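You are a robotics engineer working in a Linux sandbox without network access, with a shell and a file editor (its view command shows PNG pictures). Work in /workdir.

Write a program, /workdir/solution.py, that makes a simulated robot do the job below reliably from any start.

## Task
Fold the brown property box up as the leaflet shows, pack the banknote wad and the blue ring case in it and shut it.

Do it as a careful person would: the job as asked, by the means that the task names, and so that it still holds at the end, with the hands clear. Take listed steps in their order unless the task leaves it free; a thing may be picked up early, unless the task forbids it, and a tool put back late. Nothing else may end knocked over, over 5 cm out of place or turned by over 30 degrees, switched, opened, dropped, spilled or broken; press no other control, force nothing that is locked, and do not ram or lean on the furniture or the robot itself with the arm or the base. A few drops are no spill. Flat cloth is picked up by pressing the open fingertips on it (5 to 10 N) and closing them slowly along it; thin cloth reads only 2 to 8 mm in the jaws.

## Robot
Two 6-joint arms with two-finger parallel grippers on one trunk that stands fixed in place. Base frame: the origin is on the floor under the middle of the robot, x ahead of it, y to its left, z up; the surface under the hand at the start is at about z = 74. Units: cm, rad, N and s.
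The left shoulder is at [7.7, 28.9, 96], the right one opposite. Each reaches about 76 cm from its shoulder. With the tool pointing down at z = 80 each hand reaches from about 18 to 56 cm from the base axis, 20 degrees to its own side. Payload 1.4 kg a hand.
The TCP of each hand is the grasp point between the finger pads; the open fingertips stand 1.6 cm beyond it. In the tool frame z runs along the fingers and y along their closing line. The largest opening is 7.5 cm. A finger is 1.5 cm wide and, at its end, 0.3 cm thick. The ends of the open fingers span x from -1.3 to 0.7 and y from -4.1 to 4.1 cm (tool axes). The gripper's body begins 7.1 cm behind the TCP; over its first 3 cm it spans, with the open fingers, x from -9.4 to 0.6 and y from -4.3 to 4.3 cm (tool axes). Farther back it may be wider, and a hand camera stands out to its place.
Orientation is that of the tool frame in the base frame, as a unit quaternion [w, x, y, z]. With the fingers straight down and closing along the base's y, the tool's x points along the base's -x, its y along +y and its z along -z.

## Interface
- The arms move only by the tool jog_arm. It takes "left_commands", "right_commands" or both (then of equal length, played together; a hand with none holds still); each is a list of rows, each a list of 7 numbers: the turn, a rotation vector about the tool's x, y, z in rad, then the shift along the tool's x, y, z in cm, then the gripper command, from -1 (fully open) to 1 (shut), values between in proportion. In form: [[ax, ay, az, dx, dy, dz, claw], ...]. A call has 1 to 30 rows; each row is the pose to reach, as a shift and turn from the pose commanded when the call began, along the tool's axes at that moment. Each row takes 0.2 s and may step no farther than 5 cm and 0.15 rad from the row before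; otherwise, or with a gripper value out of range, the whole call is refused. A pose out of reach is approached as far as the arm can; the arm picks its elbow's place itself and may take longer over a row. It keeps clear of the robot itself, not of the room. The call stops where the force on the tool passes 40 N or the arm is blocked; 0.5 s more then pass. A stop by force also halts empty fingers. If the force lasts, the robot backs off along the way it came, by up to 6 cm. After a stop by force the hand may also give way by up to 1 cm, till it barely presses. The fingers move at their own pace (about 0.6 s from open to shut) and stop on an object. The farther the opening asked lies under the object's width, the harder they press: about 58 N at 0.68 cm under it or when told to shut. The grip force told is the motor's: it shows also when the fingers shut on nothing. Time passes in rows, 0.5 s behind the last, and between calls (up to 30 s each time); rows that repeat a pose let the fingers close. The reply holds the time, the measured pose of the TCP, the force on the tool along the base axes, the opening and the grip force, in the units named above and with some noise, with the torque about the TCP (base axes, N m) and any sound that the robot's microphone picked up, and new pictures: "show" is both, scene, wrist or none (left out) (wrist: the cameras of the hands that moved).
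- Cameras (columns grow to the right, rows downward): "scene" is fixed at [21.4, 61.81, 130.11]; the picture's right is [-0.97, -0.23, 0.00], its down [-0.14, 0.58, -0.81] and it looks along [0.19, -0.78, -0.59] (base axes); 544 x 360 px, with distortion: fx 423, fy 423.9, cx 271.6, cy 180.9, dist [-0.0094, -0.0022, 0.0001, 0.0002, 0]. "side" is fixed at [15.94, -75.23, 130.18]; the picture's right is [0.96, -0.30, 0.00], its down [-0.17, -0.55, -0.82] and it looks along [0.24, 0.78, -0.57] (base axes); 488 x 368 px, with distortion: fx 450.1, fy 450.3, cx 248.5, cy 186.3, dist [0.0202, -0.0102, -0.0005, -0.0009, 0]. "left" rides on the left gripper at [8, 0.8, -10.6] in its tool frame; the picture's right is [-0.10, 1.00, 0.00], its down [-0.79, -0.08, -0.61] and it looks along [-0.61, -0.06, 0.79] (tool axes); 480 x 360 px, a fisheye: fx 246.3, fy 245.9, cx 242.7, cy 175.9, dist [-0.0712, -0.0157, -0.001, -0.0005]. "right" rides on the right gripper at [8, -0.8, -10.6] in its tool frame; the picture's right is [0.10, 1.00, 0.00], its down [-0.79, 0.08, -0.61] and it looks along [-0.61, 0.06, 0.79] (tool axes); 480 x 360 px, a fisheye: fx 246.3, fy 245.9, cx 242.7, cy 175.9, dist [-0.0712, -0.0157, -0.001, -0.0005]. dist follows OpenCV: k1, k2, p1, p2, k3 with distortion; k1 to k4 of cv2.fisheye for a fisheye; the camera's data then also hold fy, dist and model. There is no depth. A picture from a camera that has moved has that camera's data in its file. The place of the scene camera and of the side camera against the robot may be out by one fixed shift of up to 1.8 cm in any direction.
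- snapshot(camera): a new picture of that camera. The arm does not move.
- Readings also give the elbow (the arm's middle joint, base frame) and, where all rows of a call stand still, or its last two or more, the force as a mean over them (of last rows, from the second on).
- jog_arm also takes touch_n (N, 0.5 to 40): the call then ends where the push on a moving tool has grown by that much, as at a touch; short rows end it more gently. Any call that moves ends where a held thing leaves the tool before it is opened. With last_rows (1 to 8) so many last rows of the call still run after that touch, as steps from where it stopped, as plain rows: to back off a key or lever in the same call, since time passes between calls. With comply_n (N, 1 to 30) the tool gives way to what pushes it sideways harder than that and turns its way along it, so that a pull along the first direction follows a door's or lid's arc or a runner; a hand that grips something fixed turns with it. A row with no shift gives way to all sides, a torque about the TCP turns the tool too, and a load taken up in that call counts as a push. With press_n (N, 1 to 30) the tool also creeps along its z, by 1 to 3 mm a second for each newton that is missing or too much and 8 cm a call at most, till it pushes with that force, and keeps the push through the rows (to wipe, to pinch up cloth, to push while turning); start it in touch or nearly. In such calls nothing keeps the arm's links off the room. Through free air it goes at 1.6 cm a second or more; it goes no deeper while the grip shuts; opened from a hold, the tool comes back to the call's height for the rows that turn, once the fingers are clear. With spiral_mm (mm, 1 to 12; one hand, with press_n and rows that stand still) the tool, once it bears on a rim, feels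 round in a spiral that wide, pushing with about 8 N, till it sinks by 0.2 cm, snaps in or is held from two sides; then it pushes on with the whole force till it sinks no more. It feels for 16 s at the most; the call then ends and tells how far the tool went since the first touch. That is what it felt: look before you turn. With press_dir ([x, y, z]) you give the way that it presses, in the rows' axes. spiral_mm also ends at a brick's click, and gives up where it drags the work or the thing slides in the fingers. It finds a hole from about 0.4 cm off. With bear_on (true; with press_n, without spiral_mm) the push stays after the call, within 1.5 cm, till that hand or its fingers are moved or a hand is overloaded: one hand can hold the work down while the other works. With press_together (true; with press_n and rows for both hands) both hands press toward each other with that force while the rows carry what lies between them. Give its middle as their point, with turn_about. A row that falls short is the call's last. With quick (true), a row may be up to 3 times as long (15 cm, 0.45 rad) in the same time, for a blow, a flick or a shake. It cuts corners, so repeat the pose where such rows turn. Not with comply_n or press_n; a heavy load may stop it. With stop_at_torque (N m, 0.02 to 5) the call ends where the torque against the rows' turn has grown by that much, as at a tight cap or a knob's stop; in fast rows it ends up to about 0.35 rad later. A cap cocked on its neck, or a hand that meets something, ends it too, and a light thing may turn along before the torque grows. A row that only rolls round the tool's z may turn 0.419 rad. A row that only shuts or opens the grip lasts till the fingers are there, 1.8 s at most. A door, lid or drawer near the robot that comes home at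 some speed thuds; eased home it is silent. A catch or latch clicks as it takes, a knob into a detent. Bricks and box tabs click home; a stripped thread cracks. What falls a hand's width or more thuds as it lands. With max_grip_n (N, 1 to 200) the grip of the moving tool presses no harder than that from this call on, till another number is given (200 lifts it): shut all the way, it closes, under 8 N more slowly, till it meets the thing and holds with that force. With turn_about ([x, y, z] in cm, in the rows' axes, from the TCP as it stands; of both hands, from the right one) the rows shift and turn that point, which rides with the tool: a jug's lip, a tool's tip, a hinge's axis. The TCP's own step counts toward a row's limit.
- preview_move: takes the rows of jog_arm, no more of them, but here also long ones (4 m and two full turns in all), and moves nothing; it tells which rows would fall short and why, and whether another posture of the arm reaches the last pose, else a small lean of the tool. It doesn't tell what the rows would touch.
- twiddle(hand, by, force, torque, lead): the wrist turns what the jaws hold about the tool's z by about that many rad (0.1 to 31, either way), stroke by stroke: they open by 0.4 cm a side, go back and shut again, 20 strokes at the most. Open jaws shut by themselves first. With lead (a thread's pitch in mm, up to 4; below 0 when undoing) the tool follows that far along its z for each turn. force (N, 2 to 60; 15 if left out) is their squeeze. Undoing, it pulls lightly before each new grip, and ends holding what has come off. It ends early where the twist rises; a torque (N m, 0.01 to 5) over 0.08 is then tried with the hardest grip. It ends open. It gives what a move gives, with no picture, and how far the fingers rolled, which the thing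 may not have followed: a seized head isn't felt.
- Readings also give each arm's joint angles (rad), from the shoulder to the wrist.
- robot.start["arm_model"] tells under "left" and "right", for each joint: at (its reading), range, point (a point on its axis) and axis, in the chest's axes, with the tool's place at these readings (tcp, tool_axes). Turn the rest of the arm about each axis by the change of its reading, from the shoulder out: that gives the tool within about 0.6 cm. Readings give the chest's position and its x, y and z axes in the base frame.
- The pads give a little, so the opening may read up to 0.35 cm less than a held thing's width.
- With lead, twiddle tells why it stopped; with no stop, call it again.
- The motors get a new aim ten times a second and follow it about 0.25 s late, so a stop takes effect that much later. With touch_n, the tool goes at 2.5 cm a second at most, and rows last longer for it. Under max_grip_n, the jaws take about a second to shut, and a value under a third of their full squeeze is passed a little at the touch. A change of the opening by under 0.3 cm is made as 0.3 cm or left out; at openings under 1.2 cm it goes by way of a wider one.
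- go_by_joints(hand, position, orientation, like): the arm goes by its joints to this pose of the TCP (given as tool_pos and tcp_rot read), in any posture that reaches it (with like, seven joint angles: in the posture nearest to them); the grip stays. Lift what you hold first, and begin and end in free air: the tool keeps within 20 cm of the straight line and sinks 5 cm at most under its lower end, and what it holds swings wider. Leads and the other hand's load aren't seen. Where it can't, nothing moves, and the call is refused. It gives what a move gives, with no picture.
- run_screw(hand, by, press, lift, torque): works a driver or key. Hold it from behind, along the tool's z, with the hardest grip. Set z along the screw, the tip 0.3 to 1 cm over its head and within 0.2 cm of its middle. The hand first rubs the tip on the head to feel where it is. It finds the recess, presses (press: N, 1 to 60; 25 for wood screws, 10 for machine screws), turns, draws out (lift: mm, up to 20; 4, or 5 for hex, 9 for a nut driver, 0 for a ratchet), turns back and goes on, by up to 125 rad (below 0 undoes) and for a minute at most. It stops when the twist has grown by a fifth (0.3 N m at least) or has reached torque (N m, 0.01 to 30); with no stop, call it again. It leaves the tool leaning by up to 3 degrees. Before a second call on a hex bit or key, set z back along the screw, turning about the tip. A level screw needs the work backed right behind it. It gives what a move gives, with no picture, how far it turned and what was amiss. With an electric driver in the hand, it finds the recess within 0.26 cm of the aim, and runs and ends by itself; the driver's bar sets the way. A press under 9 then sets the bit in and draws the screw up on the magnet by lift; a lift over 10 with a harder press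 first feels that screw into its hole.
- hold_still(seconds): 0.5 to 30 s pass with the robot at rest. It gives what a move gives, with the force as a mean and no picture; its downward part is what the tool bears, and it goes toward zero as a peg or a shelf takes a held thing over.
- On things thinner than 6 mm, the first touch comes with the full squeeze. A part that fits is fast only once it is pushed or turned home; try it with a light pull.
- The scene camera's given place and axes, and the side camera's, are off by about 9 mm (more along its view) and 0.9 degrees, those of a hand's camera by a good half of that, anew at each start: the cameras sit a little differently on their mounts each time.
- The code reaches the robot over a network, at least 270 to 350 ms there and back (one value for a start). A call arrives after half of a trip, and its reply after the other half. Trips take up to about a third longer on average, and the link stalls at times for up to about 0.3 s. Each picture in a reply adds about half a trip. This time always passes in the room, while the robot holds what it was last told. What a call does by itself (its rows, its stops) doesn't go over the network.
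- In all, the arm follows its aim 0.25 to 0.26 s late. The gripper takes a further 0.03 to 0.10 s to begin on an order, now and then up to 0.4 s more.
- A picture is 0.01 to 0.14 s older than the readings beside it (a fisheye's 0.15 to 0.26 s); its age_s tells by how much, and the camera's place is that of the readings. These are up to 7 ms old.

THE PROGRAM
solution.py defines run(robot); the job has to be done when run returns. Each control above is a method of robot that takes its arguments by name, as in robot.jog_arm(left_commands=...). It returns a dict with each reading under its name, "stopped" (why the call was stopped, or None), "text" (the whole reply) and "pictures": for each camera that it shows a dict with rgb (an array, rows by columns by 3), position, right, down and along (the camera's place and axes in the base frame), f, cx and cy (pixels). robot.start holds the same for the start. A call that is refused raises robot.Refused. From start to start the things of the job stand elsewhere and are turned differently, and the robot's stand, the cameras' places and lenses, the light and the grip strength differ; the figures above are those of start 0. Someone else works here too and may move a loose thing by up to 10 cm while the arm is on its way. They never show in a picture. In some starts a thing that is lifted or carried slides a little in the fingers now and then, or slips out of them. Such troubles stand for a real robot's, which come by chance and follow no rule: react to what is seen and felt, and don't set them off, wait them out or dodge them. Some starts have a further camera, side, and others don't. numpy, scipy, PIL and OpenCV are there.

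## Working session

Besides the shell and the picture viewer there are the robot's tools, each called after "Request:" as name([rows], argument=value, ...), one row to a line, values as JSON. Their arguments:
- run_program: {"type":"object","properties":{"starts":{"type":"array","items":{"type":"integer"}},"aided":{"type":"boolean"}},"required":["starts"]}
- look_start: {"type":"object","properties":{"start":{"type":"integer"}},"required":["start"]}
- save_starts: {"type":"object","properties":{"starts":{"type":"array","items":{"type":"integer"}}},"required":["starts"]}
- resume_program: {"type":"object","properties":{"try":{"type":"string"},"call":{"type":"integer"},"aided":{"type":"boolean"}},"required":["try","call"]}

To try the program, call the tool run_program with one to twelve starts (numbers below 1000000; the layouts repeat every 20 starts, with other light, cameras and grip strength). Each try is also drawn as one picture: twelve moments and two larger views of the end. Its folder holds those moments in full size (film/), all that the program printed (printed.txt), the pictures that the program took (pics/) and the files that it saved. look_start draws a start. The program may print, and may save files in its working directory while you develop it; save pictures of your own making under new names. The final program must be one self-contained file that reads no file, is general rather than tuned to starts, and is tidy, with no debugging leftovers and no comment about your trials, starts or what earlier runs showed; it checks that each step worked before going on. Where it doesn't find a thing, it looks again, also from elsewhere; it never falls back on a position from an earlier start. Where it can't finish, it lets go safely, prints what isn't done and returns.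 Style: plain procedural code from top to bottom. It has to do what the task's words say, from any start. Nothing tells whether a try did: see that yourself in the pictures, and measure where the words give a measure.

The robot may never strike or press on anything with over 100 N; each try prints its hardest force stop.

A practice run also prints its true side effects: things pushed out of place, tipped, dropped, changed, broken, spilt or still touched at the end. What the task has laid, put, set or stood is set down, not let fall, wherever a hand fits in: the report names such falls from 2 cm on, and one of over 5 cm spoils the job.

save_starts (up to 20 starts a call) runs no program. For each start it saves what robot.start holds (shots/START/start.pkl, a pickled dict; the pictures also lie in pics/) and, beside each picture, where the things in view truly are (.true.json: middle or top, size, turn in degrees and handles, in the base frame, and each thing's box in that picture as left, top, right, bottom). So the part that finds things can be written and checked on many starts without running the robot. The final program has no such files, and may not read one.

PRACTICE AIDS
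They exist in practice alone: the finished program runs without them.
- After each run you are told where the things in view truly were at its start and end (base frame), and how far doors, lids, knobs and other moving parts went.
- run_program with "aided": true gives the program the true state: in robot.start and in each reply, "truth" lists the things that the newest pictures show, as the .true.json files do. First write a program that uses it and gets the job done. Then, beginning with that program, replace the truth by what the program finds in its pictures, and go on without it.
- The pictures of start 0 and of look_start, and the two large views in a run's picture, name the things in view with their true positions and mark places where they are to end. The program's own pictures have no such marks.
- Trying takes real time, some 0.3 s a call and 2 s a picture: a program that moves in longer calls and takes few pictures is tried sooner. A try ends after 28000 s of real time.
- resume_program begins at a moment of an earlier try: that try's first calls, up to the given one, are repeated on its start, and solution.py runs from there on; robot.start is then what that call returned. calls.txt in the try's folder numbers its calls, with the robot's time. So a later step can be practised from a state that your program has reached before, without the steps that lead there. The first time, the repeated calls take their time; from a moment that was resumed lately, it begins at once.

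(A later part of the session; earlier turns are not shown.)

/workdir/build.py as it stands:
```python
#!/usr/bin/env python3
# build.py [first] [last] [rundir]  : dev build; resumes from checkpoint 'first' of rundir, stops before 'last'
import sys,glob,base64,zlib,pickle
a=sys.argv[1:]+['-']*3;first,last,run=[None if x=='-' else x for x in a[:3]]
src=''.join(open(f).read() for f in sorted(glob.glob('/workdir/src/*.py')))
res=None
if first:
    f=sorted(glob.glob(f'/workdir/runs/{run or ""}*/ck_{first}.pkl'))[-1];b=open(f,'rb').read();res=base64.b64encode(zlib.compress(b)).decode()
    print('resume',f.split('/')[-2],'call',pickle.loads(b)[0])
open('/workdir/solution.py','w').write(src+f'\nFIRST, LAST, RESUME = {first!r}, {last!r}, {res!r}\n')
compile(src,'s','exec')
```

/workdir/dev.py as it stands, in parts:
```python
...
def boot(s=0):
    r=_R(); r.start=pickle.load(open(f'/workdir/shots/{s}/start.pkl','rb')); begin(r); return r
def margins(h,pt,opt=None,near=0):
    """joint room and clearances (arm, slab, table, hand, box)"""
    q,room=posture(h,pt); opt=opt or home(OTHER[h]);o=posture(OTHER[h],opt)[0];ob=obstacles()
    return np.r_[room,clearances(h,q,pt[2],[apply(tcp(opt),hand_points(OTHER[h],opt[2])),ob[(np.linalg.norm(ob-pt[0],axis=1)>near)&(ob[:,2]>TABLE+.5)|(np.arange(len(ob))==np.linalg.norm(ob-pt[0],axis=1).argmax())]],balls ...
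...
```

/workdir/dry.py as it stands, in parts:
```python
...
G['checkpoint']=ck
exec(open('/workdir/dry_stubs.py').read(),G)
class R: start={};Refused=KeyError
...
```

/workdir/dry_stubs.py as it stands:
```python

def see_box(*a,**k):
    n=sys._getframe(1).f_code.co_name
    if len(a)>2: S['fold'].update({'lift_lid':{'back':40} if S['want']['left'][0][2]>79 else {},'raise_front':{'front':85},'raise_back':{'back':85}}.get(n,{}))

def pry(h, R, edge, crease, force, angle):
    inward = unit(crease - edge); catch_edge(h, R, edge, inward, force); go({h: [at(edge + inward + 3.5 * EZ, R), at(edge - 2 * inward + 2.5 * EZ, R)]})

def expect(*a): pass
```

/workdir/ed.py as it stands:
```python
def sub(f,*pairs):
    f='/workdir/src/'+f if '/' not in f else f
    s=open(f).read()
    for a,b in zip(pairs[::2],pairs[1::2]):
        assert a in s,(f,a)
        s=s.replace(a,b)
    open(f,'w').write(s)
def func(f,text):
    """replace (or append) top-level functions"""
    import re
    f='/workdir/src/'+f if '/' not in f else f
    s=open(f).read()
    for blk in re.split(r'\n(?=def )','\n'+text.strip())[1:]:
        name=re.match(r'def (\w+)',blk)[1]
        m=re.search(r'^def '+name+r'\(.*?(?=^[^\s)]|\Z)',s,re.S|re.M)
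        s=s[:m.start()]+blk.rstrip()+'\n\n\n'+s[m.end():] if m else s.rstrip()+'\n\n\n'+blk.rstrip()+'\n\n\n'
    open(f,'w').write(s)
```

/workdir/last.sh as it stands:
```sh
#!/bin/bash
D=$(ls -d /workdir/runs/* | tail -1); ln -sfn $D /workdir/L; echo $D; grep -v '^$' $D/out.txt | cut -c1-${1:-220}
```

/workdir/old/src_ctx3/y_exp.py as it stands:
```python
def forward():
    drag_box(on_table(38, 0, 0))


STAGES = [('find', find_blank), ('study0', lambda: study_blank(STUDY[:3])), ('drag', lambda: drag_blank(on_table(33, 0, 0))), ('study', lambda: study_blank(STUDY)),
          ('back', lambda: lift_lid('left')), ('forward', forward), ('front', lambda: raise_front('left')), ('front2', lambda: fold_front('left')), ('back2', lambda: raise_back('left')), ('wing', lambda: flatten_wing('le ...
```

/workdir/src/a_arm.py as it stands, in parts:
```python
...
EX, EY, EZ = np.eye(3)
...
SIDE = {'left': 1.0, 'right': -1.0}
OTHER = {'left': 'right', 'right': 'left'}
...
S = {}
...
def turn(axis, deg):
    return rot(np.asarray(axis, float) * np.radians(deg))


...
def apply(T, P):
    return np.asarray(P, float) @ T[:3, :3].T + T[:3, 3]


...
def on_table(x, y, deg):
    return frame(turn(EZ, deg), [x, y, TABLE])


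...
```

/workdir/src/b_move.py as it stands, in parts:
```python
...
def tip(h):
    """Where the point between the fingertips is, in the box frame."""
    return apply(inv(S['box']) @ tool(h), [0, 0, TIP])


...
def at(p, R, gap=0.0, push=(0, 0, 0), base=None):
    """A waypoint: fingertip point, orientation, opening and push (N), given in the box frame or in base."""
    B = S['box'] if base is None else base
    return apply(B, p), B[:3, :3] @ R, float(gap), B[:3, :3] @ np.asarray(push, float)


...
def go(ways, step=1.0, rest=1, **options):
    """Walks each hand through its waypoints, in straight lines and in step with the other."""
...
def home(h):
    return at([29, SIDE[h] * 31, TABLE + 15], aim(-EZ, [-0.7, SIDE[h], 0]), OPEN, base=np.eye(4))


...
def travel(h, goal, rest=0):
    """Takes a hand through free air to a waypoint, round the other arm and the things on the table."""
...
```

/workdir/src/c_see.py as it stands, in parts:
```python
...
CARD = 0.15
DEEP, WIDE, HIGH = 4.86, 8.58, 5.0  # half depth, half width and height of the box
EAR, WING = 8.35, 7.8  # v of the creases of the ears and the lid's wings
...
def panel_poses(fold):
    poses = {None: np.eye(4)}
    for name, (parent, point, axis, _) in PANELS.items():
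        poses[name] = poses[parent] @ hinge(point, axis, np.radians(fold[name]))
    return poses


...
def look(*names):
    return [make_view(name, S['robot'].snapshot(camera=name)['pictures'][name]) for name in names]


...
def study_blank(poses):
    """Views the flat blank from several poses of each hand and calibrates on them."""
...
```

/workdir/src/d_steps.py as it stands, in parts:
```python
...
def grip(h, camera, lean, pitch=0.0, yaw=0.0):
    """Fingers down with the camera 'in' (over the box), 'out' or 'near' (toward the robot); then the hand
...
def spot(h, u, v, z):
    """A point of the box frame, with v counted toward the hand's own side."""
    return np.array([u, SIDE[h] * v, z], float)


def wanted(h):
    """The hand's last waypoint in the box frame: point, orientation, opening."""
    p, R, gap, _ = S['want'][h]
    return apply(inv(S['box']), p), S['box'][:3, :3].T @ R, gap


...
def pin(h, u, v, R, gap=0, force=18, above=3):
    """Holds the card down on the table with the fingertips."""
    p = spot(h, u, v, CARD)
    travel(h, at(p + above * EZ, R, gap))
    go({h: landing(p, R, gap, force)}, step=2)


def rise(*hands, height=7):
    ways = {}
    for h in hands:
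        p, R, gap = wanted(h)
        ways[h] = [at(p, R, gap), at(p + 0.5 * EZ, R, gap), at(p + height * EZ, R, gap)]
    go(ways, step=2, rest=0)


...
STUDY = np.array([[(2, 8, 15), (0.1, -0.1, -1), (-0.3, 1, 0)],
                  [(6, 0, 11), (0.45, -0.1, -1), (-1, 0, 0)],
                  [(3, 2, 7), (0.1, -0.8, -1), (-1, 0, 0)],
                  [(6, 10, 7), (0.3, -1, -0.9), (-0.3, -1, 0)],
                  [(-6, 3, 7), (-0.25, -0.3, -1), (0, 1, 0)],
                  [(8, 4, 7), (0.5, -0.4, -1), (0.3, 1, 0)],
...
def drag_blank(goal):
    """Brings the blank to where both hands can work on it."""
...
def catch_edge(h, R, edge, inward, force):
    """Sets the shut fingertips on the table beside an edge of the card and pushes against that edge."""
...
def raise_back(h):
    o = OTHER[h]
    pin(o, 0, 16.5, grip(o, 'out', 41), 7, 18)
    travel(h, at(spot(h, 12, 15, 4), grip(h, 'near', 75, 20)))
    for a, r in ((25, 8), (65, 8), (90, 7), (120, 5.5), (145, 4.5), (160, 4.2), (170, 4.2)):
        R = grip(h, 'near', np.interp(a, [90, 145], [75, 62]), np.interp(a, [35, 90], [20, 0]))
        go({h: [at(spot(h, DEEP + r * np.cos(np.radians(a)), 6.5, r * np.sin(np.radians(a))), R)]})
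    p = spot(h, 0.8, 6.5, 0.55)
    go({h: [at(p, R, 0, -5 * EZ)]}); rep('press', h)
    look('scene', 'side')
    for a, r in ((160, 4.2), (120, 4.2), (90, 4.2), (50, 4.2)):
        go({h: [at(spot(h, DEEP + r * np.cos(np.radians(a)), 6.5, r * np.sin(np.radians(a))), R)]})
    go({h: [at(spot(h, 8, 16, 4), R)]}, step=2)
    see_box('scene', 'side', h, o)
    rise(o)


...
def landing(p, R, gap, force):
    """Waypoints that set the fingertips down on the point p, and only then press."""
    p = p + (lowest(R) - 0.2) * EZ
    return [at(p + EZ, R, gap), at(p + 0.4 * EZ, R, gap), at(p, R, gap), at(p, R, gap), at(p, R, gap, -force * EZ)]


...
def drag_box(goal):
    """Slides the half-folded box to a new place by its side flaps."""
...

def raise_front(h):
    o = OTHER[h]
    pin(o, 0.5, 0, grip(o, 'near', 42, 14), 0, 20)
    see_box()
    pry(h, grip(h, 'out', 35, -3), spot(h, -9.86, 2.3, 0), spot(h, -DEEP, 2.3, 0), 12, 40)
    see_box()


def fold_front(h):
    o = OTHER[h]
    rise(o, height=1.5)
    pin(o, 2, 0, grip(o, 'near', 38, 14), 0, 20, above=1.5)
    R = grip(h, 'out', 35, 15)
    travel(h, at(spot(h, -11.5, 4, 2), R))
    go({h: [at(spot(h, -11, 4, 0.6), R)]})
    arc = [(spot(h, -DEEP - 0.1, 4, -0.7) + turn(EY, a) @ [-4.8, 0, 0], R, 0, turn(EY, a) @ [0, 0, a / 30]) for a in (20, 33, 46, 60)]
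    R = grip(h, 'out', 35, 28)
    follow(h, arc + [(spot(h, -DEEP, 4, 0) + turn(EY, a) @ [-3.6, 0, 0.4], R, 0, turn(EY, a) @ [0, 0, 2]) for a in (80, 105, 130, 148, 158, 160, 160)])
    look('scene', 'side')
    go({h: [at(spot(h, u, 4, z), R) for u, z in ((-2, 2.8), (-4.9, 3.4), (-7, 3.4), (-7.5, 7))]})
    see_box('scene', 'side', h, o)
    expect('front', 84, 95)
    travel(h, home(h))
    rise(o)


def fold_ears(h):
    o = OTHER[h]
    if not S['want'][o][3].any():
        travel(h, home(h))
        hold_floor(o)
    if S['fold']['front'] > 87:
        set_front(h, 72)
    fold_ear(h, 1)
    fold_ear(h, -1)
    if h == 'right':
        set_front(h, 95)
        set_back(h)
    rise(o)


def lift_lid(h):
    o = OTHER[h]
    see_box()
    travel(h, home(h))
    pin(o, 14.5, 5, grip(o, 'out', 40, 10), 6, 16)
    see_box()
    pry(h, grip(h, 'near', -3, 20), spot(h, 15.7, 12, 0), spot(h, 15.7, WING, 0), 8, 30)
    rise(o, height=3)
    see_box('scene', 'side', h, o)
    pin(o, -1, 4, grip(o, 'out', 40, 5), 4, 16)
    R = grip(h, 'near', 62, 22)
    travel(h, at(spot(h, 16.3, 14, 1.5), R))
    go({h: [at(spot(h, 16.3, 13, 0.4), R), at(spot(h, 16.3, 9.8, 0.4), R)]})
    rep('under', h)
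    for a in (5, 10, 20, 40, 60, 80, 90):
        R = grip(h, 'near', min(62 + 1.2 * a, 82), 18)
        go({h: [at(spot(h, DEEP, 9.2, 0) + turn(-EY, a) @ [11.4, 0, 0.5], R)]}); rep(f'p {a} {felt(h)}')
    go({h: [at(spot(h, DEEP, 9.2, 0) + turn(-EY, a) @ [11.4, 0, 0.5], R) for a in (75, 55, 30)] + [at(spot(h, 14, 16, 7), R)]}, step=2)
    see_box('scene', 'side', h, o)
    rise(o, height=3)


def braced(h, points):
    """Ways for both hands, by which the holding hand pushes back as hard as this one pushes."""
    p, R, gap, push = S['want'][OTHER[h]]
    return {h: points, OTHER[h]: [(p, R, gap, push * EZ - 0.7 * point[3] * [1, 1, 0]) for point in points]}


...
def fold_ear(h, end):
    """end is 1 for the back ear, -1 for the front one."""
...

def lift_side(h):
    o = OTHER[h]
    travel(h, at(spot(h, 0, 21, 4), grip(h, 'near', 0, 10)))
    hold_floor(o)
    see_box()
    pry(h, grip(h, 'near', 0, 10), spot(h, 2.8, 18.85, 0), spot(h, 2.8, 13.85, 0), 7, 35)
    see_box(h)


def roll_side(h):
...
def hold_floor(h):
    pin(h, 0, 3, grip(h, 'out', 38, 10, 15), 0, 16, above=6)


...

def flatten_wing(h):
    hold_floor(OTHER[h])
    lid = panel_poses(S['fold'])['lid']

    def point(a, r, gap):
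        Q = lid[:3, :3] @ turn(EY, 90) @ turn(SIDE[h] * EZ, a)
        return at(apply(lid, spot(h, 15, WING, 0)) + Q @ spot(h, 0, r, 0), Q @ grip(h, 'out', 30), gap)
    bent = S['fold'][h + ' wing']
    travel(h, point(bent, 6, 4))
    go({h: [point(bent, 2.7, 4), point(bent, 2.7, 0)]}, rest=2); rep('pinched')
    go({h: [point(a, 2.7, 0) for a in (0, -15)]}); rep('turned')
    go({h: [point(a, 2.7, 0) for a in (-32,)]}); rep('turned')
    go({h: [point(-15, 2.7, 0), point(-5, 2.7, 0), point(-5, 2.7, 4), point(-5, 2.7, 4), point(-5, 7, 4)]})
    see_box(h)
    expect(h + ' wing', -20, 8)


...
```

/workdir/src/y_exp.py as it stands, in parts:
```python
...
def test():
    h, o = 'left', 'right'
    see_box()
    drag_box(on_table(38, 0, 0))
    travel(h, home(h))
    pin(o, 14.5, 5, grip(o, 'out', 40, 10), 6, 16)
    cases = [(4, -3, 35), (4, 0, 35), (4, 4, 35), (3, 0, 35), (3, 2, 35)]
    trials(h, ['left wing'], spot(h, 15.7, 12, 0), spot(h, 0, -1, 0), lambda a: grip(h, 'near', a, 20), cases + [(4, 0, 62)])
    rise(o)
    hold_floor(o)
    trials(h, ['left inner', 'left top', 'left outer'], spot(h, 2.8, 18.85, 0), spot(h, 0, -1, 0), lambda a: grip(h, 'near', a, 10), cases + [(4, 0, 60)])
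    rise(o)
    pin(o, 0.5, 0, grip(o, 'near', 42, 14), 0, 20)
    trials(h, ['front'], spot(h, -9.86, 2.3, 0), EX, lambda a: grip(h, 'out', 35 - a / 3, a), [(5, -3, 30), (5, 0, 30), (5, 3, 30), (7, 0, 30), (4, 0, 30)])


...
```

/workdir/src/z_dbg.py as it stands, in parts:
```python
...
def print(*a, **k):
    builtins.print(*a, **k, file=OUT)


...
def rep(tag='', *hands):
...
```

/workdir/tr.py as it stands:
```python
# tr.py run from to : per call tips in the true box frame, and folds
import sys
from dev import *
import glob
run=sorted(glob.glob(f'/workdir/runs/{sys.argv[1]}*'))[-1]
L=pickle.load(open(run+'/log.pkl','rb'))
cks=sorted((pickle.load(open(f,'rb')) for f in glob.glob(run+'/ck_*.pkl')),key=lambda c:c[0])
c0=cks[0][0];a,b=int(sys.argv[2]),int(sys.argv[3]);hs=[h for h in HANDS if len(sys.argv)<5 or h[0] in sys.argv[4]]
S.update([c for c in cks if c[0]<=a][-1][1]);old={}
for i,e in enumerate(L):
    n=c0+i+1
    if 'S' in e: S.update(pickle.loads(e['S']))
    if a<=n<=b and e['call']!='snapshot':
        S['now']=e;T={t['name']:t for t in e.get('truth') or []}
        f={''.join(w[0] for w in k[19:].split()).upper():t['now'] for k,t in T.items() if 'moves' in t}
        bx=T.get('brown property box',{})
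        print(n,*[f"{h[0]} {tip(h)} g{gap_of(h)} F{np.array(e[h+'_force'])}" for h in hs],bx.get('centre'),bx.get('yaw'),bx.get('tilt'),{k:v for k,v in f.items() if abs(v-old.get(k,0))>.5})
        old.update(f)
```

```bash
cd /workdir && sed -i 's/on_table(38, 0, 0)/on_table(40, 0, 0)/' src/y_exp.py && ./build.py back pack 017 && ./dry.py
```

```text
resume 017_start13 call 60
('l', 'trials:1133<test:1149') room*10,arm,slab,table,hand,box [4.6  7.44 0.67 0.43 4.74 4.52]
 dry done
```

Request:
resume_program(try="017_start13", call=60, aided=true)

```text
start 13: the program ran to its end; ended at 455 s after 153 calls; force stops 0; side effects: property box is still touched; picture: runs/038_start13/film.png
truly, at the start (base frame, cm): brown property box middle [31.1, -2.1, 74.1], turned -105.0 degrees; banknote wad middle [44.8, 27.8, 74.9], turned 92.0 degrees; brown property box inside top [31.5, -2.2, 74.2], turned -105.0 degrees; blue ring case middle [43.9, -28.7, 75.2], turned 85.0 degrees; brown property box right back ear middle [35.4, -14.0, 74.1], turned to 0.0 degrees (shut 90.0, open 0.0); brown property box right lid wing middle [42.9, -15.1, 74.1], turned to 0.0 degrees (shut 90.0, open 0.0); brown property box right inner wall middle [26.9, -18.0, 74.1], turned to -0.0 degrees (shut 90.0, open 0.0); brown property box right wall top middle [27.6, -15.5, 74.1], turned to -0.0 degrees (shut 90.0, open 0.0); brown property box right outer wall middle [28.3, -12.8, 74.1], turned to -0.0 degrees (shut 90.0, open 0.0); brown property box left front ear middle [26.8, 9.8, 74.1], turned to -0.0 degrees (shut 90.0, open 0.0); brown property box left outer wall middle [33.9, 8.7, 74.1], turned to -0.0 degrees (shut 90.0, open 0.0); brown property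 box left wall top middle [34.6, 11.3, 74.1], turned to -0.0 degrees (shut 90.0, open 0.0); brown property box back wall middle [38.2, -3.9, 74.1], turned to -0.0 degrees (shut 90.0, open 0.0); brown property box lid middle [45.2, -5.8, 74.1], turned to -0.0 degrees (shut 90.0, open 0.0); brown property box front wall middle [24.0, -0.2, 74.1], turned to 0.0 degrees (shut 90.0, open 0.0); brown property box left inner wall middle [35.3, 13.9, 74.1], turned to -0.0 degrees (shut 90.0, open 0.0)
truly, at the end (base frame, cm): brown property box middle [39.9, 0.7, 74.1], turned -89.0 degrees; banknote wad middle [44.9, 27.8, 74.9], turned 92.0 degrees; brown property box inside top [40.3, 0.7, 74.2], turned -89.0 degrees; blue ring case middle [43.9, -28.7, 75.2], turned 85.0 degrees; brown property box front wall middle [32.6, 0.6, 74.1], turned to 1.1 degrees (shut 90.0, open 0.0); brown property box back wall middle [47.2, 0.8, 74.1], turned to 0.0 degrees (shut 90.0, open 0.0); brown property box left front ear middle [32.5, 11.0, 74.1], turned to 0.0 degrees (shut 90.0, open 0.0); brown property box right outer wall middle [40.0, -10.4, 74.1], turned to 0.0 degrees (shut 90.0, open 0.0); brown property box right back ear middle [47.2, -9.6, 74.1], turned to 0.2 degrees (shut 90.0, open 0.0); brown property box right front ear middle [32.9, -9.8, 74.1], turned to 0.0 degrees (shut 90.0, open 0.0); brown property box left outer wall middle [39.7, 11.8, 74.1], turned to 0.3 degrees (shut 90.0, open 0.0); brown property box right wall top middle [40.1, -13.1, 74.1], turned to 0.1 degrees (shut 90.0, open 0.0); brown property box left back ear middle [46.9, 11.2, 74.1], turned to 0.0 degrees (shut 90.0, open 0.0); brown property box lid middle [54.5, 0.9, 74.1], turned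 to -0.0 degrees (shut 90.0, open 0.0); brown property box left wall top middle [39.7, 14.5, 74.1], turned to 1.0 degrees (shut 90.0, open 0.0); brown property box right inner wall middle [40.1, -15.8, 74.1], turned to -0.0 degrees (shut 90.0, open 0.0)
truly, parts that move: brown property box right back ear turns from 90 (shut) to 0 (open) degrees: 0 at the start, 0 to 0.2 on the way, 0.2 at the end; brown property box right lid wing turns from 90 (shut) to 0 (open) degrees: 0 at the start, 0 to 0.2 on the way, 0.2 at the end; brown property box right inner wall turns from 90 (shut) to 0 (open) degrees: -0 at the start, -0 to -0 on the way, -0 at the end; brown property box right wall top turns from 90 (shut) to 0 (open) degrees: -0 at the start, -0 to 0.1 on the way, 0.1 at the end; brown property box right outer wall turns from 90 (shut) to 0 (open) degrees: -0 at the start, -0 to -0 on the way, 0 at the end; brown property box left front ear turns from 90 (shut) to 0 (open) degrees: -0 at the start, -0 to -0 on the way, 0 at the end; brown property box left outer wall turns from 90 (shut) to 0 (open) degrees: -0 at the start, -0 to 5.3 on the way, 0.3 at the end; brown property box left wall top turns from 90 (shut) to 0 (open) degrees: -0 at the start, -0 to 3.7 on the way, 1 at the end
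```

```bash
cd /workdir && ./last.sh 190 | grep -v lags
```

```text
/workdir/runs/038_start13
[60] == before back
[60] see box [33.1, 0.8, 74.1] y-3 t0 
[80] T left wing 4 -3 35 [-0.05 -0.14  0.21] [-0.1  -0.04 -0.06] [-0.41 -3.36  0.88] [2.5] [6.4] [-0.04 -0.05  0.41]
[88] T left wing 4 0 35 [ 0.13 -0.15  0.24] [-0.28 -1.45  0.8 ] [ 0.41 -1.37 -0.58] [0.5] [0.5] [-0.64 -1.78  1.16]
[96] T left wing 4 4 35 [-0.27 -0.08  0.18] [-0.08 -0.12  0.03] [-0.55 -3.22  1.23] [2.7] [4.4] [-0.12 -0.12  0.27]
[104] T left wing 3 0 35 [ 0.07 -0.06  0.14] [-0.14 -0.18  0.13] [ 0.17 -2.67 -0.12] [6.0] [8.9] [-0.12 -0.23  0.51]
[112] T left wing 3 2 35 [-0.14 -0.07  0.16] [-0.05 -0.14  0.09] [ 0.   -2.71  0.05] [3.2] [5.4] [-0.09 -0.17  0.36]
[119] T left wing 4 0 62 [-0.08 -0.05  0.13] [-0.09 -0.15  0.07] [-0.26 -2.94  0.96] [5.6] [5.6] [-0.09 -0.15  0.07]
[130] T left inner 4 -3 35 [-0.18  0.16  0.01] [-0.27 -0.14  0.03] [-0.24 -2.98  1.08] [-0.0, 0.7, 0.1] [0.0, 0.4, 0.1] [-0.63 -0.84  1.08]
[138] T left inner 4 0 35 [-0.15  0.13 -0.08] [-0.01 -0.1   0.22] [-0.37 -3.22  0.47] [0.2, 2.0, 0.5] [2.3, 2.9, 2.6] [ 0.02 -0.2   0.85]
[139] see LI=1.2 LT=1.1
[146] T left inner 4 4 35 [-0.19  0.19 -0.05] [-0.11 -0.27  0.22] [-0.14 -3.14  0.01] [1.2, 2.3, 1.3] [3.4, 4.0, 3.7] [-0.12 -0.35  1.01]
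[154] T left inner 3 0 35 [-0.27  0.25 -0.1 ] [ 0.03 -0.25  0.22] [-0.15 -1.91  0.46] [1.4, 1.4, 1.4] [1.8, 4.2, 2.1] [ 0.01 -0.32  0.91]
[155] see box [39.9, 0.6, 74.1] y1 t0 
[162] T left inner 3 2 35 [-0.2   0.2  -0.06] [-0.01 -0.25  0.23] [ 0.02 -2.34 -0.28] [1.4, 1.9, 1.3] [2.3, 4.1, 2.6] [-0.08 -0.33  0.89]
[169] T left inner 4 0 60 [-0.27  0.22 -0.07] [-0.43 -0.61  0.83] [ 1.25 -2.44 -1.09] [2.5, 5.3, 2.8] [2.5, 5.3, 2.8] [-0.43 -0.61  0.83]
[173] see box [39.9, 0.7, 74.1] y1 t0 
[180] T front 5 -3 30 [-0.21  0.35  0.12] [ 1.83 -0.22  1.13] [-0.67  0.63  2.25] [0.1] [0.1] [ 2.39 -0.55  2.62]
[188] T front 5 0 30 [-0.2   0.24  0.08] [0.14 0.01 0.05] [2.44 1.36 4.25] [2.2] [0.8] [ 1.66 -0.32  2.27]
[196] T front 5 3 30 [-0.24  0.33  0.02] [0.15 0.3  0.06] [3.41 0.46 1.78] [1.3] [1.4] [ 1.6  -0.42  2.26]
[197] see front=1.4
[204] T front 7 0 30 [-0.23  0.28  0.09] [0.13 0.04 0.05] [4.68 1.24 3.33] [2.5] [0.3] [ 2.56 -0.52  2.91]
[205] see front=0.3
[212] T front 4 0 30 [-0.2   0.45  0.1 ] [0.13 0.25 0.02] [2.81 0.02 1.74] [1.3] [1.1] [ 1.24 -0.27  2.08]
[213] after back 
[213] == before pack
[213] cpu 6.35
```

```bash
cd /workdir
cat > t.py <<'E'
from dev import *
boot(0)
for x0 in (33,36,40):
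  S['box']=on_table(x0,0,0)
  h='right'
  for beta,al in ((40,40),(50,50),(0,45),(0,55),(0,65),(0,90),(0,110),(0,120),(0,130)):
    out=[]
    for lean in (15,35,45):
      c=np.array([DEEP,0,0])+turn(EY,beta)@[-2*DEEP,0,0]
      pt=at(c+turn(EY,al)@spot(h,-2.5,4,0),grip(h,'out',lean,90-al),0)
      out.append(margins(h,pt)[[0,2,3]])
    print(x0,beta,al,*out)
S['box']=on_table(36,0,0);h='left'
S['fold'].update(back=87,front=90)
other=at(spot('right',-DEEP,4,2.5),grip('right','out',38))
for end in (1,-1):
 for a in (-30,0,45,90,135,170):
  p=spot(h,end*DEEP,EAR,1.6)+3.3*spot(h,-end*np.sin(np.radians(a)),np.cos(np.radians(a)),0)
  for lean,pitch,yaw in ((35,15,0),(25,20,10),(35,-10,-10)):
    print(end,a,lean,pitch,yaw,margins(h,at(p,grip(h,'in',lean,pitch,yaw)),other,5),end=' | ')
  print()
E
python3 t.py
```

```text
33 40 40 [0.5  0.32 7.53] [0.18 0.58 7.4 ] [0.08 0.65 7.35]
33 50 50 [0.61 4.38 9.05] [0.31 4.72 8.9 ] [0.2  4.76 8.84]
33 0 45 [ 0.49 -2.1   1.45] [ 0.19 -2.55  1.31] [-0.1  -2.26  1.26]
33 0 55 [0.55 0.   1.75] [ 0.24 -0.78  1.59] [ 0.15 -0.8   1.53]
33 0 65 [0.63 1.8  2.  ] [0.33 1.25 1.83] [0.22 1.22 1.75]
33 0 90 [0.96 7.34 2.34] [0.67 7.34 2.16] [0.55 7.34 2.08]
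33 0 110 [ 0.74 11.49  2.1 ] [ 0.85 11.11  1.92] [ 0.71 10.79  1.85]
33 0 120 [ 0.51 13.1   1.88] [ 0.76 12.98  1.72] [ 0.62 12.53  1.64]
33 0 130 [ 0.25 13.87  1.6 ] [ 0.61 13.71  1.46] [ 0.55 13.58  0.97]
36 40 40 [0.52 3.23 7.53] [0.24 2.46 7.4 ] [0.15 2.42 7.35]
36 50 50 [0.66 6.73 9.05] [0.38 6.63 8.9 ] [0.28 6.63 8.84]
36 0 45 [ 0.52 -0.61  1.45] [ 0.24 -1.08  1.31] [-0.   -1.83  1.26]
36 0 55 [0.59 2.36 1.75] [0.3  1.92 1.59] [0.22 1.46 1.53]
36 0 65 [0.69 4.8  2.  ] [0.41 4.24 1.83] [0.31 4.2  1.75]
36 0 90 [ 1.06 10.34  2.34] [ 0.78 10.34  2.16] [ 0.66 10.34  2.08]
36 0 110 [ 0.65 14.49  2.1 ] [ 0.85 14.11  1.92] [ 0.7  13.79  1.85]
36 0 120 [ 0.4  16.09  1.88] [ 0.75 15.96  1.72] [ 0.62 15.53  1.64]
36 0 130 [ 0.11 16.84  1.6 ] [ 0.48 16.68  1.46] [ 0.56 16.54  0.97]
40 40 40 [0.58 5.62 7.53] [0.33 5.38 7.4 ] [0.27 4.6  7.35]
40 50 50 [ 0.74 10.37  9.05] [0.49 9.98 8.9 ] [0.41 9.65 8.84]
40 0 45 [0.57 0.99 1.45] [0.33 1.11 1.31] [ 0.14 -0.2   1.26]
40 0 55 [0.67 4.79 1.75] [0.41 4.67 1.59] [0.34 3.22 1.53]
40 0 65 [0.79 8.52 2.  ] [0.53 8.23 1.83] [0.44 6.69 1.75]
40 0 90 [ 1.02 14.34  2.34] [ 0.94 14.34  2.16] [ 0.83 14.34  2.08]
40 0 110 [ 0.52 18.49  2.1 ] [ 0.84 18.11  1.92] [ 0.7  17.79  1.85]
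40 0 120 [ 0.23 20.08  1.88] [ 0.59 19.95  1.72] [ 0.63 19.53  1.64]
40 0 130 [-0.21 20.82  1.6 ] [ 0.28 20.65  1.46] [ 0.48 20.51  0.97]
1 -30 35 15 0 [ 0.33 12.93 16.77  1.25 10.83  2.82] | 1 -30 25 20 10 [ 0.06  8.97 13.28  1.3   6.86  1.71] | 1 -30 35 -10 -10 [ 0.54 15.5  24.04  1.27 13.    2.02] | 
1 0 35 15 0 [ 0.33 13.11 15.29  1.25 11.27  3.2 ] | 1 0 25 20 10 [ 0.06  9.19 11.91  1.3   7.31  2.34] | 1 0 35 -10 -10 [ 0.55 15.   22.39  1.27 12.6   2.15] | 
1 45 35 15 0 [ 0.29 12.11 13.02  1.25 10.3   2.73] | 1 45 25 20 10 [ 0.01  8.34 10.02  1.3   6.32  2.44] | 1 45 35 -10 -10 [ 0.51 13.1  20.06  1.27 10.93  1.04] | 
1 90 35 15 0 [ 0.2   9.91 11.88  1.25  7.99  1.26] | 1 90 25 20 10 [-0.08  6.3   9.28  1.3   4.    2.02] | 1 90 35 -10 -10 [ 0.43 10.61 19.09  1.27  8.53  0.4 ] | 
1 135 35 15 0 [ 0.13  7.5  12.55  1.25  5.72  0.21] | 1 135 25 20 10 [-0.13  3.81 10.02  1.3   1.68  0.97] | 1 135 35 -10 -10 [ 0.37  9.05 20.06  1.27  6.8   0.  ] | 
1 170 35 15 0 [ 0.12  6.6  14.1   1.25  4.84  0.  ] | 1 170 25 20 10 [-0.13  2.67 11.41  1.3   0.8   0.24] | 1 170 35 -10 -10 [ 0.35  9.43 21.82  1.27  7.09  0.  ] | 
-1 -30 35 15 0 [ 0.23 12.97  5.69  1.25 10.96  5.97] | -1 -30 25 20 10 [-0.11  9.47  3.25  1.3   7.45  5.95] | -1 -30 35 -10 -10 [ 0.47 12.65 11.02  1.26 10.39  5.96] | 
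-1 0 35 15 0 [ 0.27 13.14  6.93  1.25 11.32  4.3 ] | -1 0 25 20 10 [-0.06  9.43  4.67  1.3   7.53  4.08] | -1 0 35 -10 -10 [ 0.5  12.85 12.67  1.27 10.82  4.33] | 
-1 45 35 15 0 [ 0.25 12.1   8.62  1.25 10.31  5.76] | -1 45 25 20 10 [-0.06  8.21  6.61  1.3   6.34  5.33] | -1 45 35 -10 -10 [ 0.48 11.87 15.    1.27  9.92  2.8 ] | 
-1 90 35 15 0 [0.16 9.88 9.15 1.25 8.   0.92] | -1 90 25 20 10 [-0.12  5.93  7.17  1.3   4.02  0.07] | -1 90 35 -10 -10 [ 0.41  9.71 15.97  1.27  7.85  0.5 ] | 
-1 135 35 15 0 [0.07 7.48 8.14 1.25 5.74 0.  ] | -1 135 25 20 10 [-0.21  3.57  6.65  1.3   1.72  0.  ] | -1 135 35 -10 -10 [ 0.32  7.31 15.    1.27  5.51  0.74] | 
-1 170 35 15 0 [0.01 6.62 6.68 1.25 4.93 0.  ] | -1 170 25 20 10 [-0.27  3.02  5.18  1.3   1.2   0.  ] | -1 170 35 -10 -10 [ 0.26  6.4  13.24  1.27  4.69  0.18] | 
```

```bash
cd /workdir && python3 - <<'E'
from ed import *
import re
s=open('src/d_steps.py').read()
for name in ('pry','raise_front','fold_front','lift_lid','scoop','set_front','set_back','fold_ears','lift_side','survey'):
    m=re.search(r'^def '+name+r'\(.*?(?=^[^\s)]|\Z)',s,re.S|re.M); s=s[:m.start()]+s[m.end():]
open('src/d_steps.py','w').write(s)
func('d_steps.py','''
def pry_wing(h):
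    """Bends a wing of the lid up off the table, by pushing on its edge and lifting that by friction."""
    o = OTHER[h]
    edge, inward = spot(h, 15.7, 12, 0), spot(h, 0, -1, 0)
    travel(h, home(h))
    pin(o, 14.5, 5, grip(o, 'out', 40, 10), 6, 16)
    see_box()
    for _ in range(8):
        p = catch_edge(h, grip(h, 'near', -3, 20), edge, inward, 6)
        go({h: [at(p + z * EZ, grip(h, 'near', lean, 20), 0, 6 * inward + lift * EZ)
                for lean, z, lift in ((8, 0.1, -0.5), (14, 1.0, 0.7), (20, 1.7, 0.5))]}, step=0.4)
        holding = felt(h) @ inward > 1.5
        rep(f'pry {p - edge} {tip(h) - p} {felt(h)}')
        R = wanted(h)[1]
        go(braced(h, [at(tip(h), R), at(edge - 2 * inward + 2.5 * EZ, R)]))
        if holding:
            break
    rise(o, height=3)
    see_box('scene', 'side', h, o)
    expect(h + ' wing', 12, 45)


def lid_point(h, a, r, v):
    return spot(h, DEEP, v, 0) + turn(-EY, a) @ [r, 0, 0]


def lift_lid(h):
    o = OTHER[h]
    pin(o, -1, 4, grip(o, 'out', 40, 5), 4, 16)
    R = grip(h, 'near', 62, 22)
    travel(h, at(spot(h, 16.3, 14, 1.5), R))
    go({h: [at(spot(h, 16.3, 13, 0.4), R), at(spot(h, 16.3, 9.8, 0.4), R)]})
    arc = [at(lid_point(h, a, 11.4, np.interp(a, [10, 40], [9.2, 7])), grip(h, 'near', min(60 + 1.2 * a, 82), np.interp(a, [30, 100], [18, -8])))
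           for a in (7, 12, 22, 40, 60, 80, 100)]
    go({h: arc}); rep('up')
    go({h: arc[5:2:-1] + [at(spot(h, 14.5, 16, 6.5), grip(h, 'near', 82, 14))]}, step=2)
    rise(o, height=3)
    see_box('scene', 'side', h, o)
    expect('back', 35, 60)


def on_front(h, angle, gap, tilt=0, reach=2.4, push=0):
    """The waypoint with the jaws round the front wall, which stands at this angle to the table while the floor
    is tilted up about the back crease."""
    crease = DEEP * EX + turn(EY, tilt) @ spot(h, -2 * DEEP, 4, CARD / 2)
    return at(crease + turn(EY, angle) @ [-reach, 0, 0], grip(h, 'out', 35, 90 - angle), gap, -push * EZ)


def raise_front(h):
    o = OTHER[h]
    tilt = S['fold']['back']
    R = grip(o, 'out', 35, 10)
    travel(h, home(h))
    travel(o, at(lid_point(o, tilt + 25, 9, 5), R))
    go({o: [at(lid_point(o, a, 9, 5), R) for a in (tilt, tilt / 2)] + landing(spot(o, DEEP + 9, 5, CARD), R, 0, 12)})
    see_box('scene', 'side', o)
    tilt = S['fold']['back']
    travel(h, on_front(h, tilt, 6, tilt, 8))
    look(h)
    go({h: [on_front(h, tilt, 6, tilt), on_front(h, tilt, 0, tilt)]}, rest=3); rep('pinched', h)
    go({h: [on_front(h, 65, 0, tilt), on_front(h, 90, 0, tilt)]}); rep('bent', h)
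    go({o: [at(lid_point(o, 1, 9, 5), R), at(lid_point(o, 20, 9, 5), R), at(lid_point(o, 30, 9, 18), R)]}, step=2)
    go({h: [on_front(h, 90, 0, tilt / 2), on_front(h, 90, 0), on_front(h, 105, 0, push=3), on_front(h, 124, 0, push=3)]}); rep('over', h)
    go({h: [on_front(h, 90, 0, push=3), on_front(h, 62, 0), on_front(h, 62, 4), on_front(h, 62, 4), on_front(h, 62, 4, reach=8)]})
    see_box('scene', 'side', h, o)
    expect('front', 50, 75)


def hold_front(h, angle):
    """Takes the front wall in the jaws, stands it at the angle and holds the box down by it."""
    now = S['fold']['front']
    travel(h, on_front(h, now, 4.5, reach=7.5))
    look(h)
    go({h: [on_front(h, now, 4.5), on_front(h, now, 0)]}, rest=3); rep('pinched', h)
    o = OTHER[h]
    if S['want'][o][3].any():
        go({o: [on_front(o, now, 0), on_front(o, now, 3), on_front(o, now, 3), on_front(o, now, 3, reach=8)]})
    go({h: [on_front(h, (now + angle) / 2, 0), on_front(h, angle, 0), on_front(h, angle, 0, push=12)]})
    see_box('scene', 'side', h, o)


def fold_ears(h):
    if S['fold'][h + ' wing'] > 5:
        flatten_wing(h)
    fold_ear(h, 1)
    fold_ear(h, -1)
''')
sub('d_steps.py',"def flatten_wing(h):\n    hold_floor(OTHER[h])\n","def flatten_wing(h):\n",
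 "go({h: [at(p, R, 0, -5 * EZ)]}); rep('press', h)","for f in (5, 10): go({h: [at(p, R, 0, -f * EZ)]}); rep('press', h)")
open('src/y_exp.py','w').write('''def forward():
    see_box()
    drag_box(on_table(37, 0, 0))
    pry_wing('left')


STAGES = [('find', find_blank), ('study0', lambda: study_blank(STUDY[:3])), ('drag', lambda: drag_blank(on_table(37, 0, 0))), ('study', lambda: study_blank(STUDY)),
          ('back', forward), ('lid', lambda: lift_lid('left')), ('front', lambda: raise_front('right')), ('back2', lambda: raise_back('left')),
          ('hold', lambda: hold_front('left', 80)), ('ears', lambda: fold_ears('right')), ('hold2', lambda: hold_front('right', 80)), ('ears2', lambda: fold_ears('left')),
          ('roll', lambda: roll_side('left')), ('pack', None)]
''')
open('dry_stubs.py','w').write('''
def see_box(*a,**k):
    n=sys._getframe(1).f_code.co_name
    if len(a)>3: S['fold'].update({'pry_wing':{'left wing':18},'lift_lid':{'back':45},'raise_front':{'front':60},'raise_back':{'back':87},'hold_front':{'front':sys._getframe(1).f_locals.get('angle')}}.get(n,{}))
def expect(name,lo,hi): S['fold'][name]=(lo+hi)/2
def felt(h): return np.array([0,-5.*SIDE[h],0])
''')
E
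./build.py back roll 017 && ./dry.py
```

```text
resume 017_start13 call 60
('l', 'raise_front:1046') room*10,arm,slab,table,hand,box [ 9.76 24.82 23.21 -0.06 22.75  0.  ]
('l', 'raise_front:1053') room*10,arm,slab,table,hand,box [ 6.49  8.33 23.45 -0.23  7.41  0.  ]
('l', 'raise_back:854') room*10,arm,slab,table,hand,box [ 2.66 24.19 10.14  0.46 21.56  0.  ]
('l', 'raise_back:856') room*10,arm,slab,table,hand,box [ 4.94 24.7  10.18  0.29 22.53  0.  ]
('l', 'raise_back:859') room*10,arm,slab,table,hand,box [ 4.84 24.47 10.26  0.58 22.43  0.  ]
('r', 'fold_ear:932<fold_ears:1076') room*10,arm,slab,table,hand,box [ 6.28 14.38 12.02  0.88 12.43  0.29]
('r', 'follow:915<fold_ear:933') room*10,arm,slab,table,hand,box [5.11 5.57 7.69 0.88 3.89 0.35]
('r', 'fold_ear:935<fold_ears:1076') room*10,arm,slab,table,hand,box [4.53 7.95 7.71 0.88 4.48 0.38]
('l', 'fold_ear:932<fold_ears:1076') room*10,arm,slab,table,hand,box [ 5.21 13.82 10.33  0.88 12.43  0.48]
('l', 'follow:915<fold_ear:933') room*10,arm,slab,table,hand,box [4.08 5.68 6.19 0.88 3.89 0.09]
('l', 'fold_ear:935<fold_ears:1076') room*10,arm,slab,table,hand,box [3.5  6.51 6.19 0.88 4.48 0.38]
('l', 'fold_ear:935<fold_ears:1077') room*10,arm,slab,table,hand,box [ 6.7   5.83 13.04  0.97  4.18  0.34]
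 dry done
```

Request:
resume_program(try="017_start13", call=60, aided=true)

```text
start 13: the program ran to its end; ended at 219 s after 43 calls; force stops 0; side effects: none; picture: runs/039_start13/film.png
truly, at the start (base frame, cm): brown property box middle [31.1, -2.1, 74.1], turned -105.0 degrees; banknote wad middle [44.8, 27.8, 74.9], turned 92.0 degrees; brown property box inside top [31.5, -2.2, 74.2], turned -105.0 degrees; blue ring case middle [43.9, -28.7, 75.2], turned 85.0 degrees; brown property box right back ear middle [35.4, -14.0, 74.1], turned to 0.0 degrees (shut 90.0, open 0.0); brown property box right lid wing middle [42.9, -15.1, 74.1], turned to 0.0 degrees (shut 90.0, open 0.0); brown property box right inner wall middle [26.9, -18.0, 74.1], turned to -0.0 degrees (shut 90.0, open 0.0); brown property box right wall top middle [27.6, -15.5, 74.1], turned to -0.0 degrees (shut 90.0, open 0.0); brown property box right outer wall middle [28.3, -12.8, 74.1], turned to -0.0 degrees (shut 90.0, open 0.0); brown property box left front ear middle [26.8, 9.8, 74.1], turned to -0.0 degrees (shut 90.0, open 0.0); brown property box left outer wall middle [33.9, 8.7, 74.1], turned to -0.0 degrees (shut 90.0, open 0.0); brown property box left wall top middle [34.6, 11.3, 74.1], turned to -0.0 degrees (shut 90.0, open 0.0); brown property box back wall middle [38.2, -3.9, 74.1], turned to -0.0 degrees (shut 90.0, open 0.0); brown property box lid middle [45.2, -5.8, 74.1], turned to -0.0 degrees (shut 90.0, open 0.0); brown property box front wall middle [24.0, -0.2, 74.1], turned to 0.0 degrees (shut 90.0, open 0.0); brown property box left inner wall middle [35.3, 13.9, 74.1], turned to -0.0 degrees (shut 90.0, open 0.0)
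truly, at the end (base frame, cm): brown property box middle [36.8, 0.6, 74.1], turned -90.0 degrees; banknote wad middle [44.8, 27.8, 74.9], turned 92.0 degrees; brown property box inside top [37.2, 0.6, 74.2], turned -90.0 degrees; blue ring case middle [43.9, -28.7, 75.2], turned 85.0 degrees; brown property box right outer wall middle [36.8, -10.5, 74.1], turned to 0.0 degrees (shut 90.0, open 0.0); brown property box right front ear middle [29.6, -9.7, 74.1], turned to 0.0 degrees (shut 90.0, open 0.0); brown property box front wall middle [29.5, 0.7, 74.1], turned to 0.0 degrees (shut 90.0, open 0.0); brown property box right wall top middle [36.7, -13.2, 74.1], turned to 0.2 degrees (shut 90.0, open 0.0); brown property box left lid wing middle [51.6, 9.7, 75.3], turned to 39.5 degrees (shut 90.0, open 0.0); brown property box right back ear middle [43.9, -9.8, 74.1], turned to 0.2 degrees (shut 90.0, open 0.0); brown property box back wall middle [44.2, 0.6, 74.1], turned to 0.6 degrees (shut 90.0, open 0.0); brown property box right inner wall middle [36.7, -15.9, 74.1], turned to -0.0 degrees (shut 90.0, open 0.0); brown property box left back ear middle [44.1, 11.0, 74.1], turned to 0.0 degrees (shut 90.0, open 0.0); brown property box left inner wall middle [36.9, 17.1, 74.1], turned to -0.0 degrees (shut 90.0, open 0.0); brown property box left wall top middle [36.9, 14.5, 74.1], turned to 0.2 degrees (shut 90.0, open 0.0); brown property box right lid wing middle [51.5, -9.0, 74.2], turned to 0.2 degrees (shut 90.0, open 0.0)
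truly, parts that move: brown property box right back ear turns from 90 (shut) to 0 (open) degrees: 0 at the start, 0 to 0.2 on the way, 0.2 at the end; brown property box right lid wing turns from 90 (shut) to 0 (open) degrees: 0 at the start, 0 to 0.2 on the way, 0.2 at the end; brown property box right inner wall turns from 90 (shut) to 0 (open) degrees: -0 at the start, -0 to -0 on the way, -0 at the end; brown property box right wall top turns from 90 (shut) to 0 (open) degrees: -0 at the start, -0 to 0.2 on the way, 0.2 at the end; brown property box right outer wall turns from 90 (shut) to 0 (open) degrees: -0 at the start, -0 to -0 on the way, 0 at the end; brown property box left front ear turns from 90 (shut) to 0 (open) degrees: -0 at the start, -0 to -0 on the way, 0 at the end; brown property box left outer wall turns from 90 (shut) to 0 (open) degrees: -0 at the start, -0 to -0 on the way, 0 at the end; brown property box left wall top turns from 90 (shut) to 0 (open) degrees: -0 at the start, -0 to 0.2 on the way, 0.2 at the end
```

```bash
cd /workdir && ./last.sh 170 | grep -v "lags\|] f \["
```

```text
/workdir/runs/039_start13
[60] == before back
[60] see box [33.1, 0.8, 74.1] y-3 t0 
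[79] pry [-0.1  -0.01  0.2 ] [ 0.11 -2.94  2.87] [ 0.02 -1.03 -0.35] LW=3.1
[86] pry [-0.15  0.06  0.16] [-0.13 -1.21  2.48] [ 0.97 -4.74 -0.24] LW=41.2
[92] see LW=17.2
[92] after back 
[92] == before lid
[97] up 
[103] see LW=39.5
expect:973 < lift_lid:1030 < <lambda>:1087 Failed('back 0.6')
[103] cpu 1.69
```

```bash
cd /workdir && python3 tr.py 039 94 99 l; grep -h "under\| p [0-9]" runs/03[0-3]*/out.txt | head -12 | cut -c1-170
```

```text
94 l [15.56 14.02  2.27] g0.0 F[ 5.3 -1.5 -2.8] [36.8, 0.6, 74.1] -90.0 0 {'LLW': 17.2}
95 l [16.46 13.93  1.56] g0.0 F[-6.1 -0.2  4.9] [36.8, 0.6, 74.1] -90.0 0 {}
96 l [16.24  9.88  0.37] g0.0 F[0.3 1.8 1. ] [36.8, 0.6, 74.1] -90.0 0 {'LLW': 25.5}
97 l [ 2.79  6.85 11.24] g0.0 F[-5.2 -1.   2.1] [36.8, 0.6, 74.1] -90.0 0 {'BW': 0.6}
98 l [14.72 16.08  7.04] g0.0 F[-3.1 -0.9  2.2] [36.8, 0.6, 74.1] -90.0 0 {'LLW': 39.5}
99 l [14.72 16.08  7.04] g0.0 F[-3.9 -1.1  2.9] [36.8, 0.6, 74.1] -90.0 0 {}
[84] under LW=28.9 | l tip [16.22  9.61  0.28] err [ 0.22  0.41 -0.12] gap 0.0
[85] p 10 [ 0.57 -0.84  1.07] back=6.1 LW=34.5 lid=1.5
[86] p 20 [-0.07  0.    1.35] back=12.4 LW=39.9 lid=4.7
[87] p 40 [ 0.15 -0.44  1.94] back=32.1 LW=40.9 lid=6.8
[88] p 60 [-0.54 -0.66  1.6 ] back=52.9 LW=38.9
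[89] p 80 [-0.96 -1.29  0.51] back=72.8 LW=37.2
[90] p 90 [-1.34 -1.14  0.14] back=82.8
[101] p 30 [-0.14 -0.63 -0.37] box [33.3, 1.0, 75.0] y-4 t5 back=41 LW=24.9 RFE=2.8 RO=3.3 RT=1.1
[102] p 65 [-0.95  0.35  0.45] box [33.3, 0.9, 76.1] y-4 t9 back=53.7 LW=20.7 lid=0.2 RFE=1.4 RI=3.5 RT=3.4
[103] p 90 [-2.23 -0.11 -0.31] box [33.3, 1.0, 75.5] y-4 t7 back=88.1 LW=19.9 RBE=-1.4 RI=2.2 RO=2.3 RT=2.4
[104] p 120 [-1.9  -0.27 -0.17] box [33.3, 1.0, 74.2] y-4 t1 back=121 RI=0.3 RO=0.7 RT=-0.3
[105] p 145 [-0.42 -1.49 -1.61] box [33.3, 1.0, 74.1] y-4 t0 back=140 LBE=-2.2 RBE=-2.7
```

```bash
cd /workdir && cat > t.py <<'E'
from dev import *
boot(0);h='left'
def on_wing(h,lid,bent,psi,gap=0,reach=2.8):
    T=panel_poses({**S['fold'],'back':lid,'lid':0,h+' wing':bent})[h+' wing']
    return at(apply(T,spot(h,16,WING+reach,CARD/2)),T[:3,:3]@grip(h,'near',90,psi),gap)
for x0 in (31,37):
  S['box']=on_table(x0,0,0)
  for lid,bent in ((0,28),(20,25),(45,25),(70,25),(90,25),(105,20),(70,0),(70,-25),(90,0),(90,-25)):
    print(x0,lid,bent,*[margins(h,on_wing(h,lid,bent,psi))[[0,2,3]] for psi in (20,5,-10,-25)])
E
python3 t.py
```

```text
31 0 28 [ 0.61 16.17  0.81] [ 0.48 19.08  1.09] [ 0.46 22.67  0.3 ] [-1.   21.59 -0.27]
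31 20 25 [ 0.45 13.16  1.12] [ 0.45 17.04  3.26] [ 0.44 20.11  4.56] [ 0.2  23.73  4.66]
31 45 25 [-0.21  6.86 -0.35] [ 0.48 12.91  2.32] [ 0.48 16.57  5.32] [ 0.58 19.08  8.29]
31 70 25 [-0.92  1.73 -2.39] [-0.15  4.58  0.96] [ 0.49 12.    4.29] [ 0.67 14.19  8.03]
31 90 25 [-1.42 -0.89 -3.82] [-0.88 -2.01 -0.56] [0.09 4.52 2.89] [ 0.31 10.73  6.6 ]
31 105 20 [-1.71  0.5  -5.06] [-1.31 -3.27 -2.23] [-0.48  0.35  1.18] [0.09 6.89 4.61]
31 70 0 [-1.35 12.18 -4.4 ] [-1.1  14.84 -1.34] [ 0.13 19.94  1.9 ] [ 0.37 20.96  5.39]
31 70 -25 [-1.   31.56 43.63] [ -1.    20.23 -11.02] [-1.   22.94 -4.06] [-0.47 24.47  2.9 ]
31 90 0 [-1.72  8.53 -3.82] [-1.48  9.5  -0.56] [ 0.15 15.13  2.89] [ 0.43 15.48  6.6 ]
31 90 -25 [-1.27 19.63 -3.82] [-0.88 20.43 -0.56] [-0.61 20.35  2.89] [-0.09 20.23  6.6 ]
37 0 28 [ 0.6  21.92  0.81] [ 0.48 25.08  1.09] [-1.   25.52  0.62] [-1.   21.88  0.42]
37 20 25 [ 0.58 19.13  1.12] [ 0.44 23.04  3.26] [ 0.44 26.11  4.56] [-1.   25.16  4.67]
37 45 25 [ 0.01 12.83 -0.35] [ 0.47 18.52  2.32] [ 0.48 22.57  5.32] [ 0.58 25.08  8.29]
37 70 25 [-0.66  7.74 -2.39] [ 0.07 10.01  0.96] [ 0.53 16.65  4.29] [ 0.65 20.19  8.03]
37 90 25 [-1.15  5.14 -3.82] [-0.58  3.91 -0.56] [0.29 8.17 2.89] [ 0.55 14.47  6.6 ]
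37 105 20 [-1.47  6.36 -5.06] [-1.    2.77 -2.23] [-0.15  3.45  1.18] [0.32 9.03 4.61]
37 70 0 [-1.13 17.96 -4.4 ] [-0.9  18.66 -1.34] [ 0.13 25.92  1.9 ] [ 0.38 26.89  5.39]
37 70 -25 [-1.   22.15 -5.17] [-1.   24.39 -2.47] [-1.   25.59  0.25] [-1.   26.68  2.83]
37 90 0 [-1.49 14.53 -3.82] [-1.29 15.13 -0.56] [ 0.15 21.11  2.89] [ 0.42 21.37  6.6 ]
37 90 -25 [-1.74 24.43 -3.82] [-1.   25.2  -1.79] [-0.63 26.34  2.89] [-0.13 26.16  6.6 ]
```

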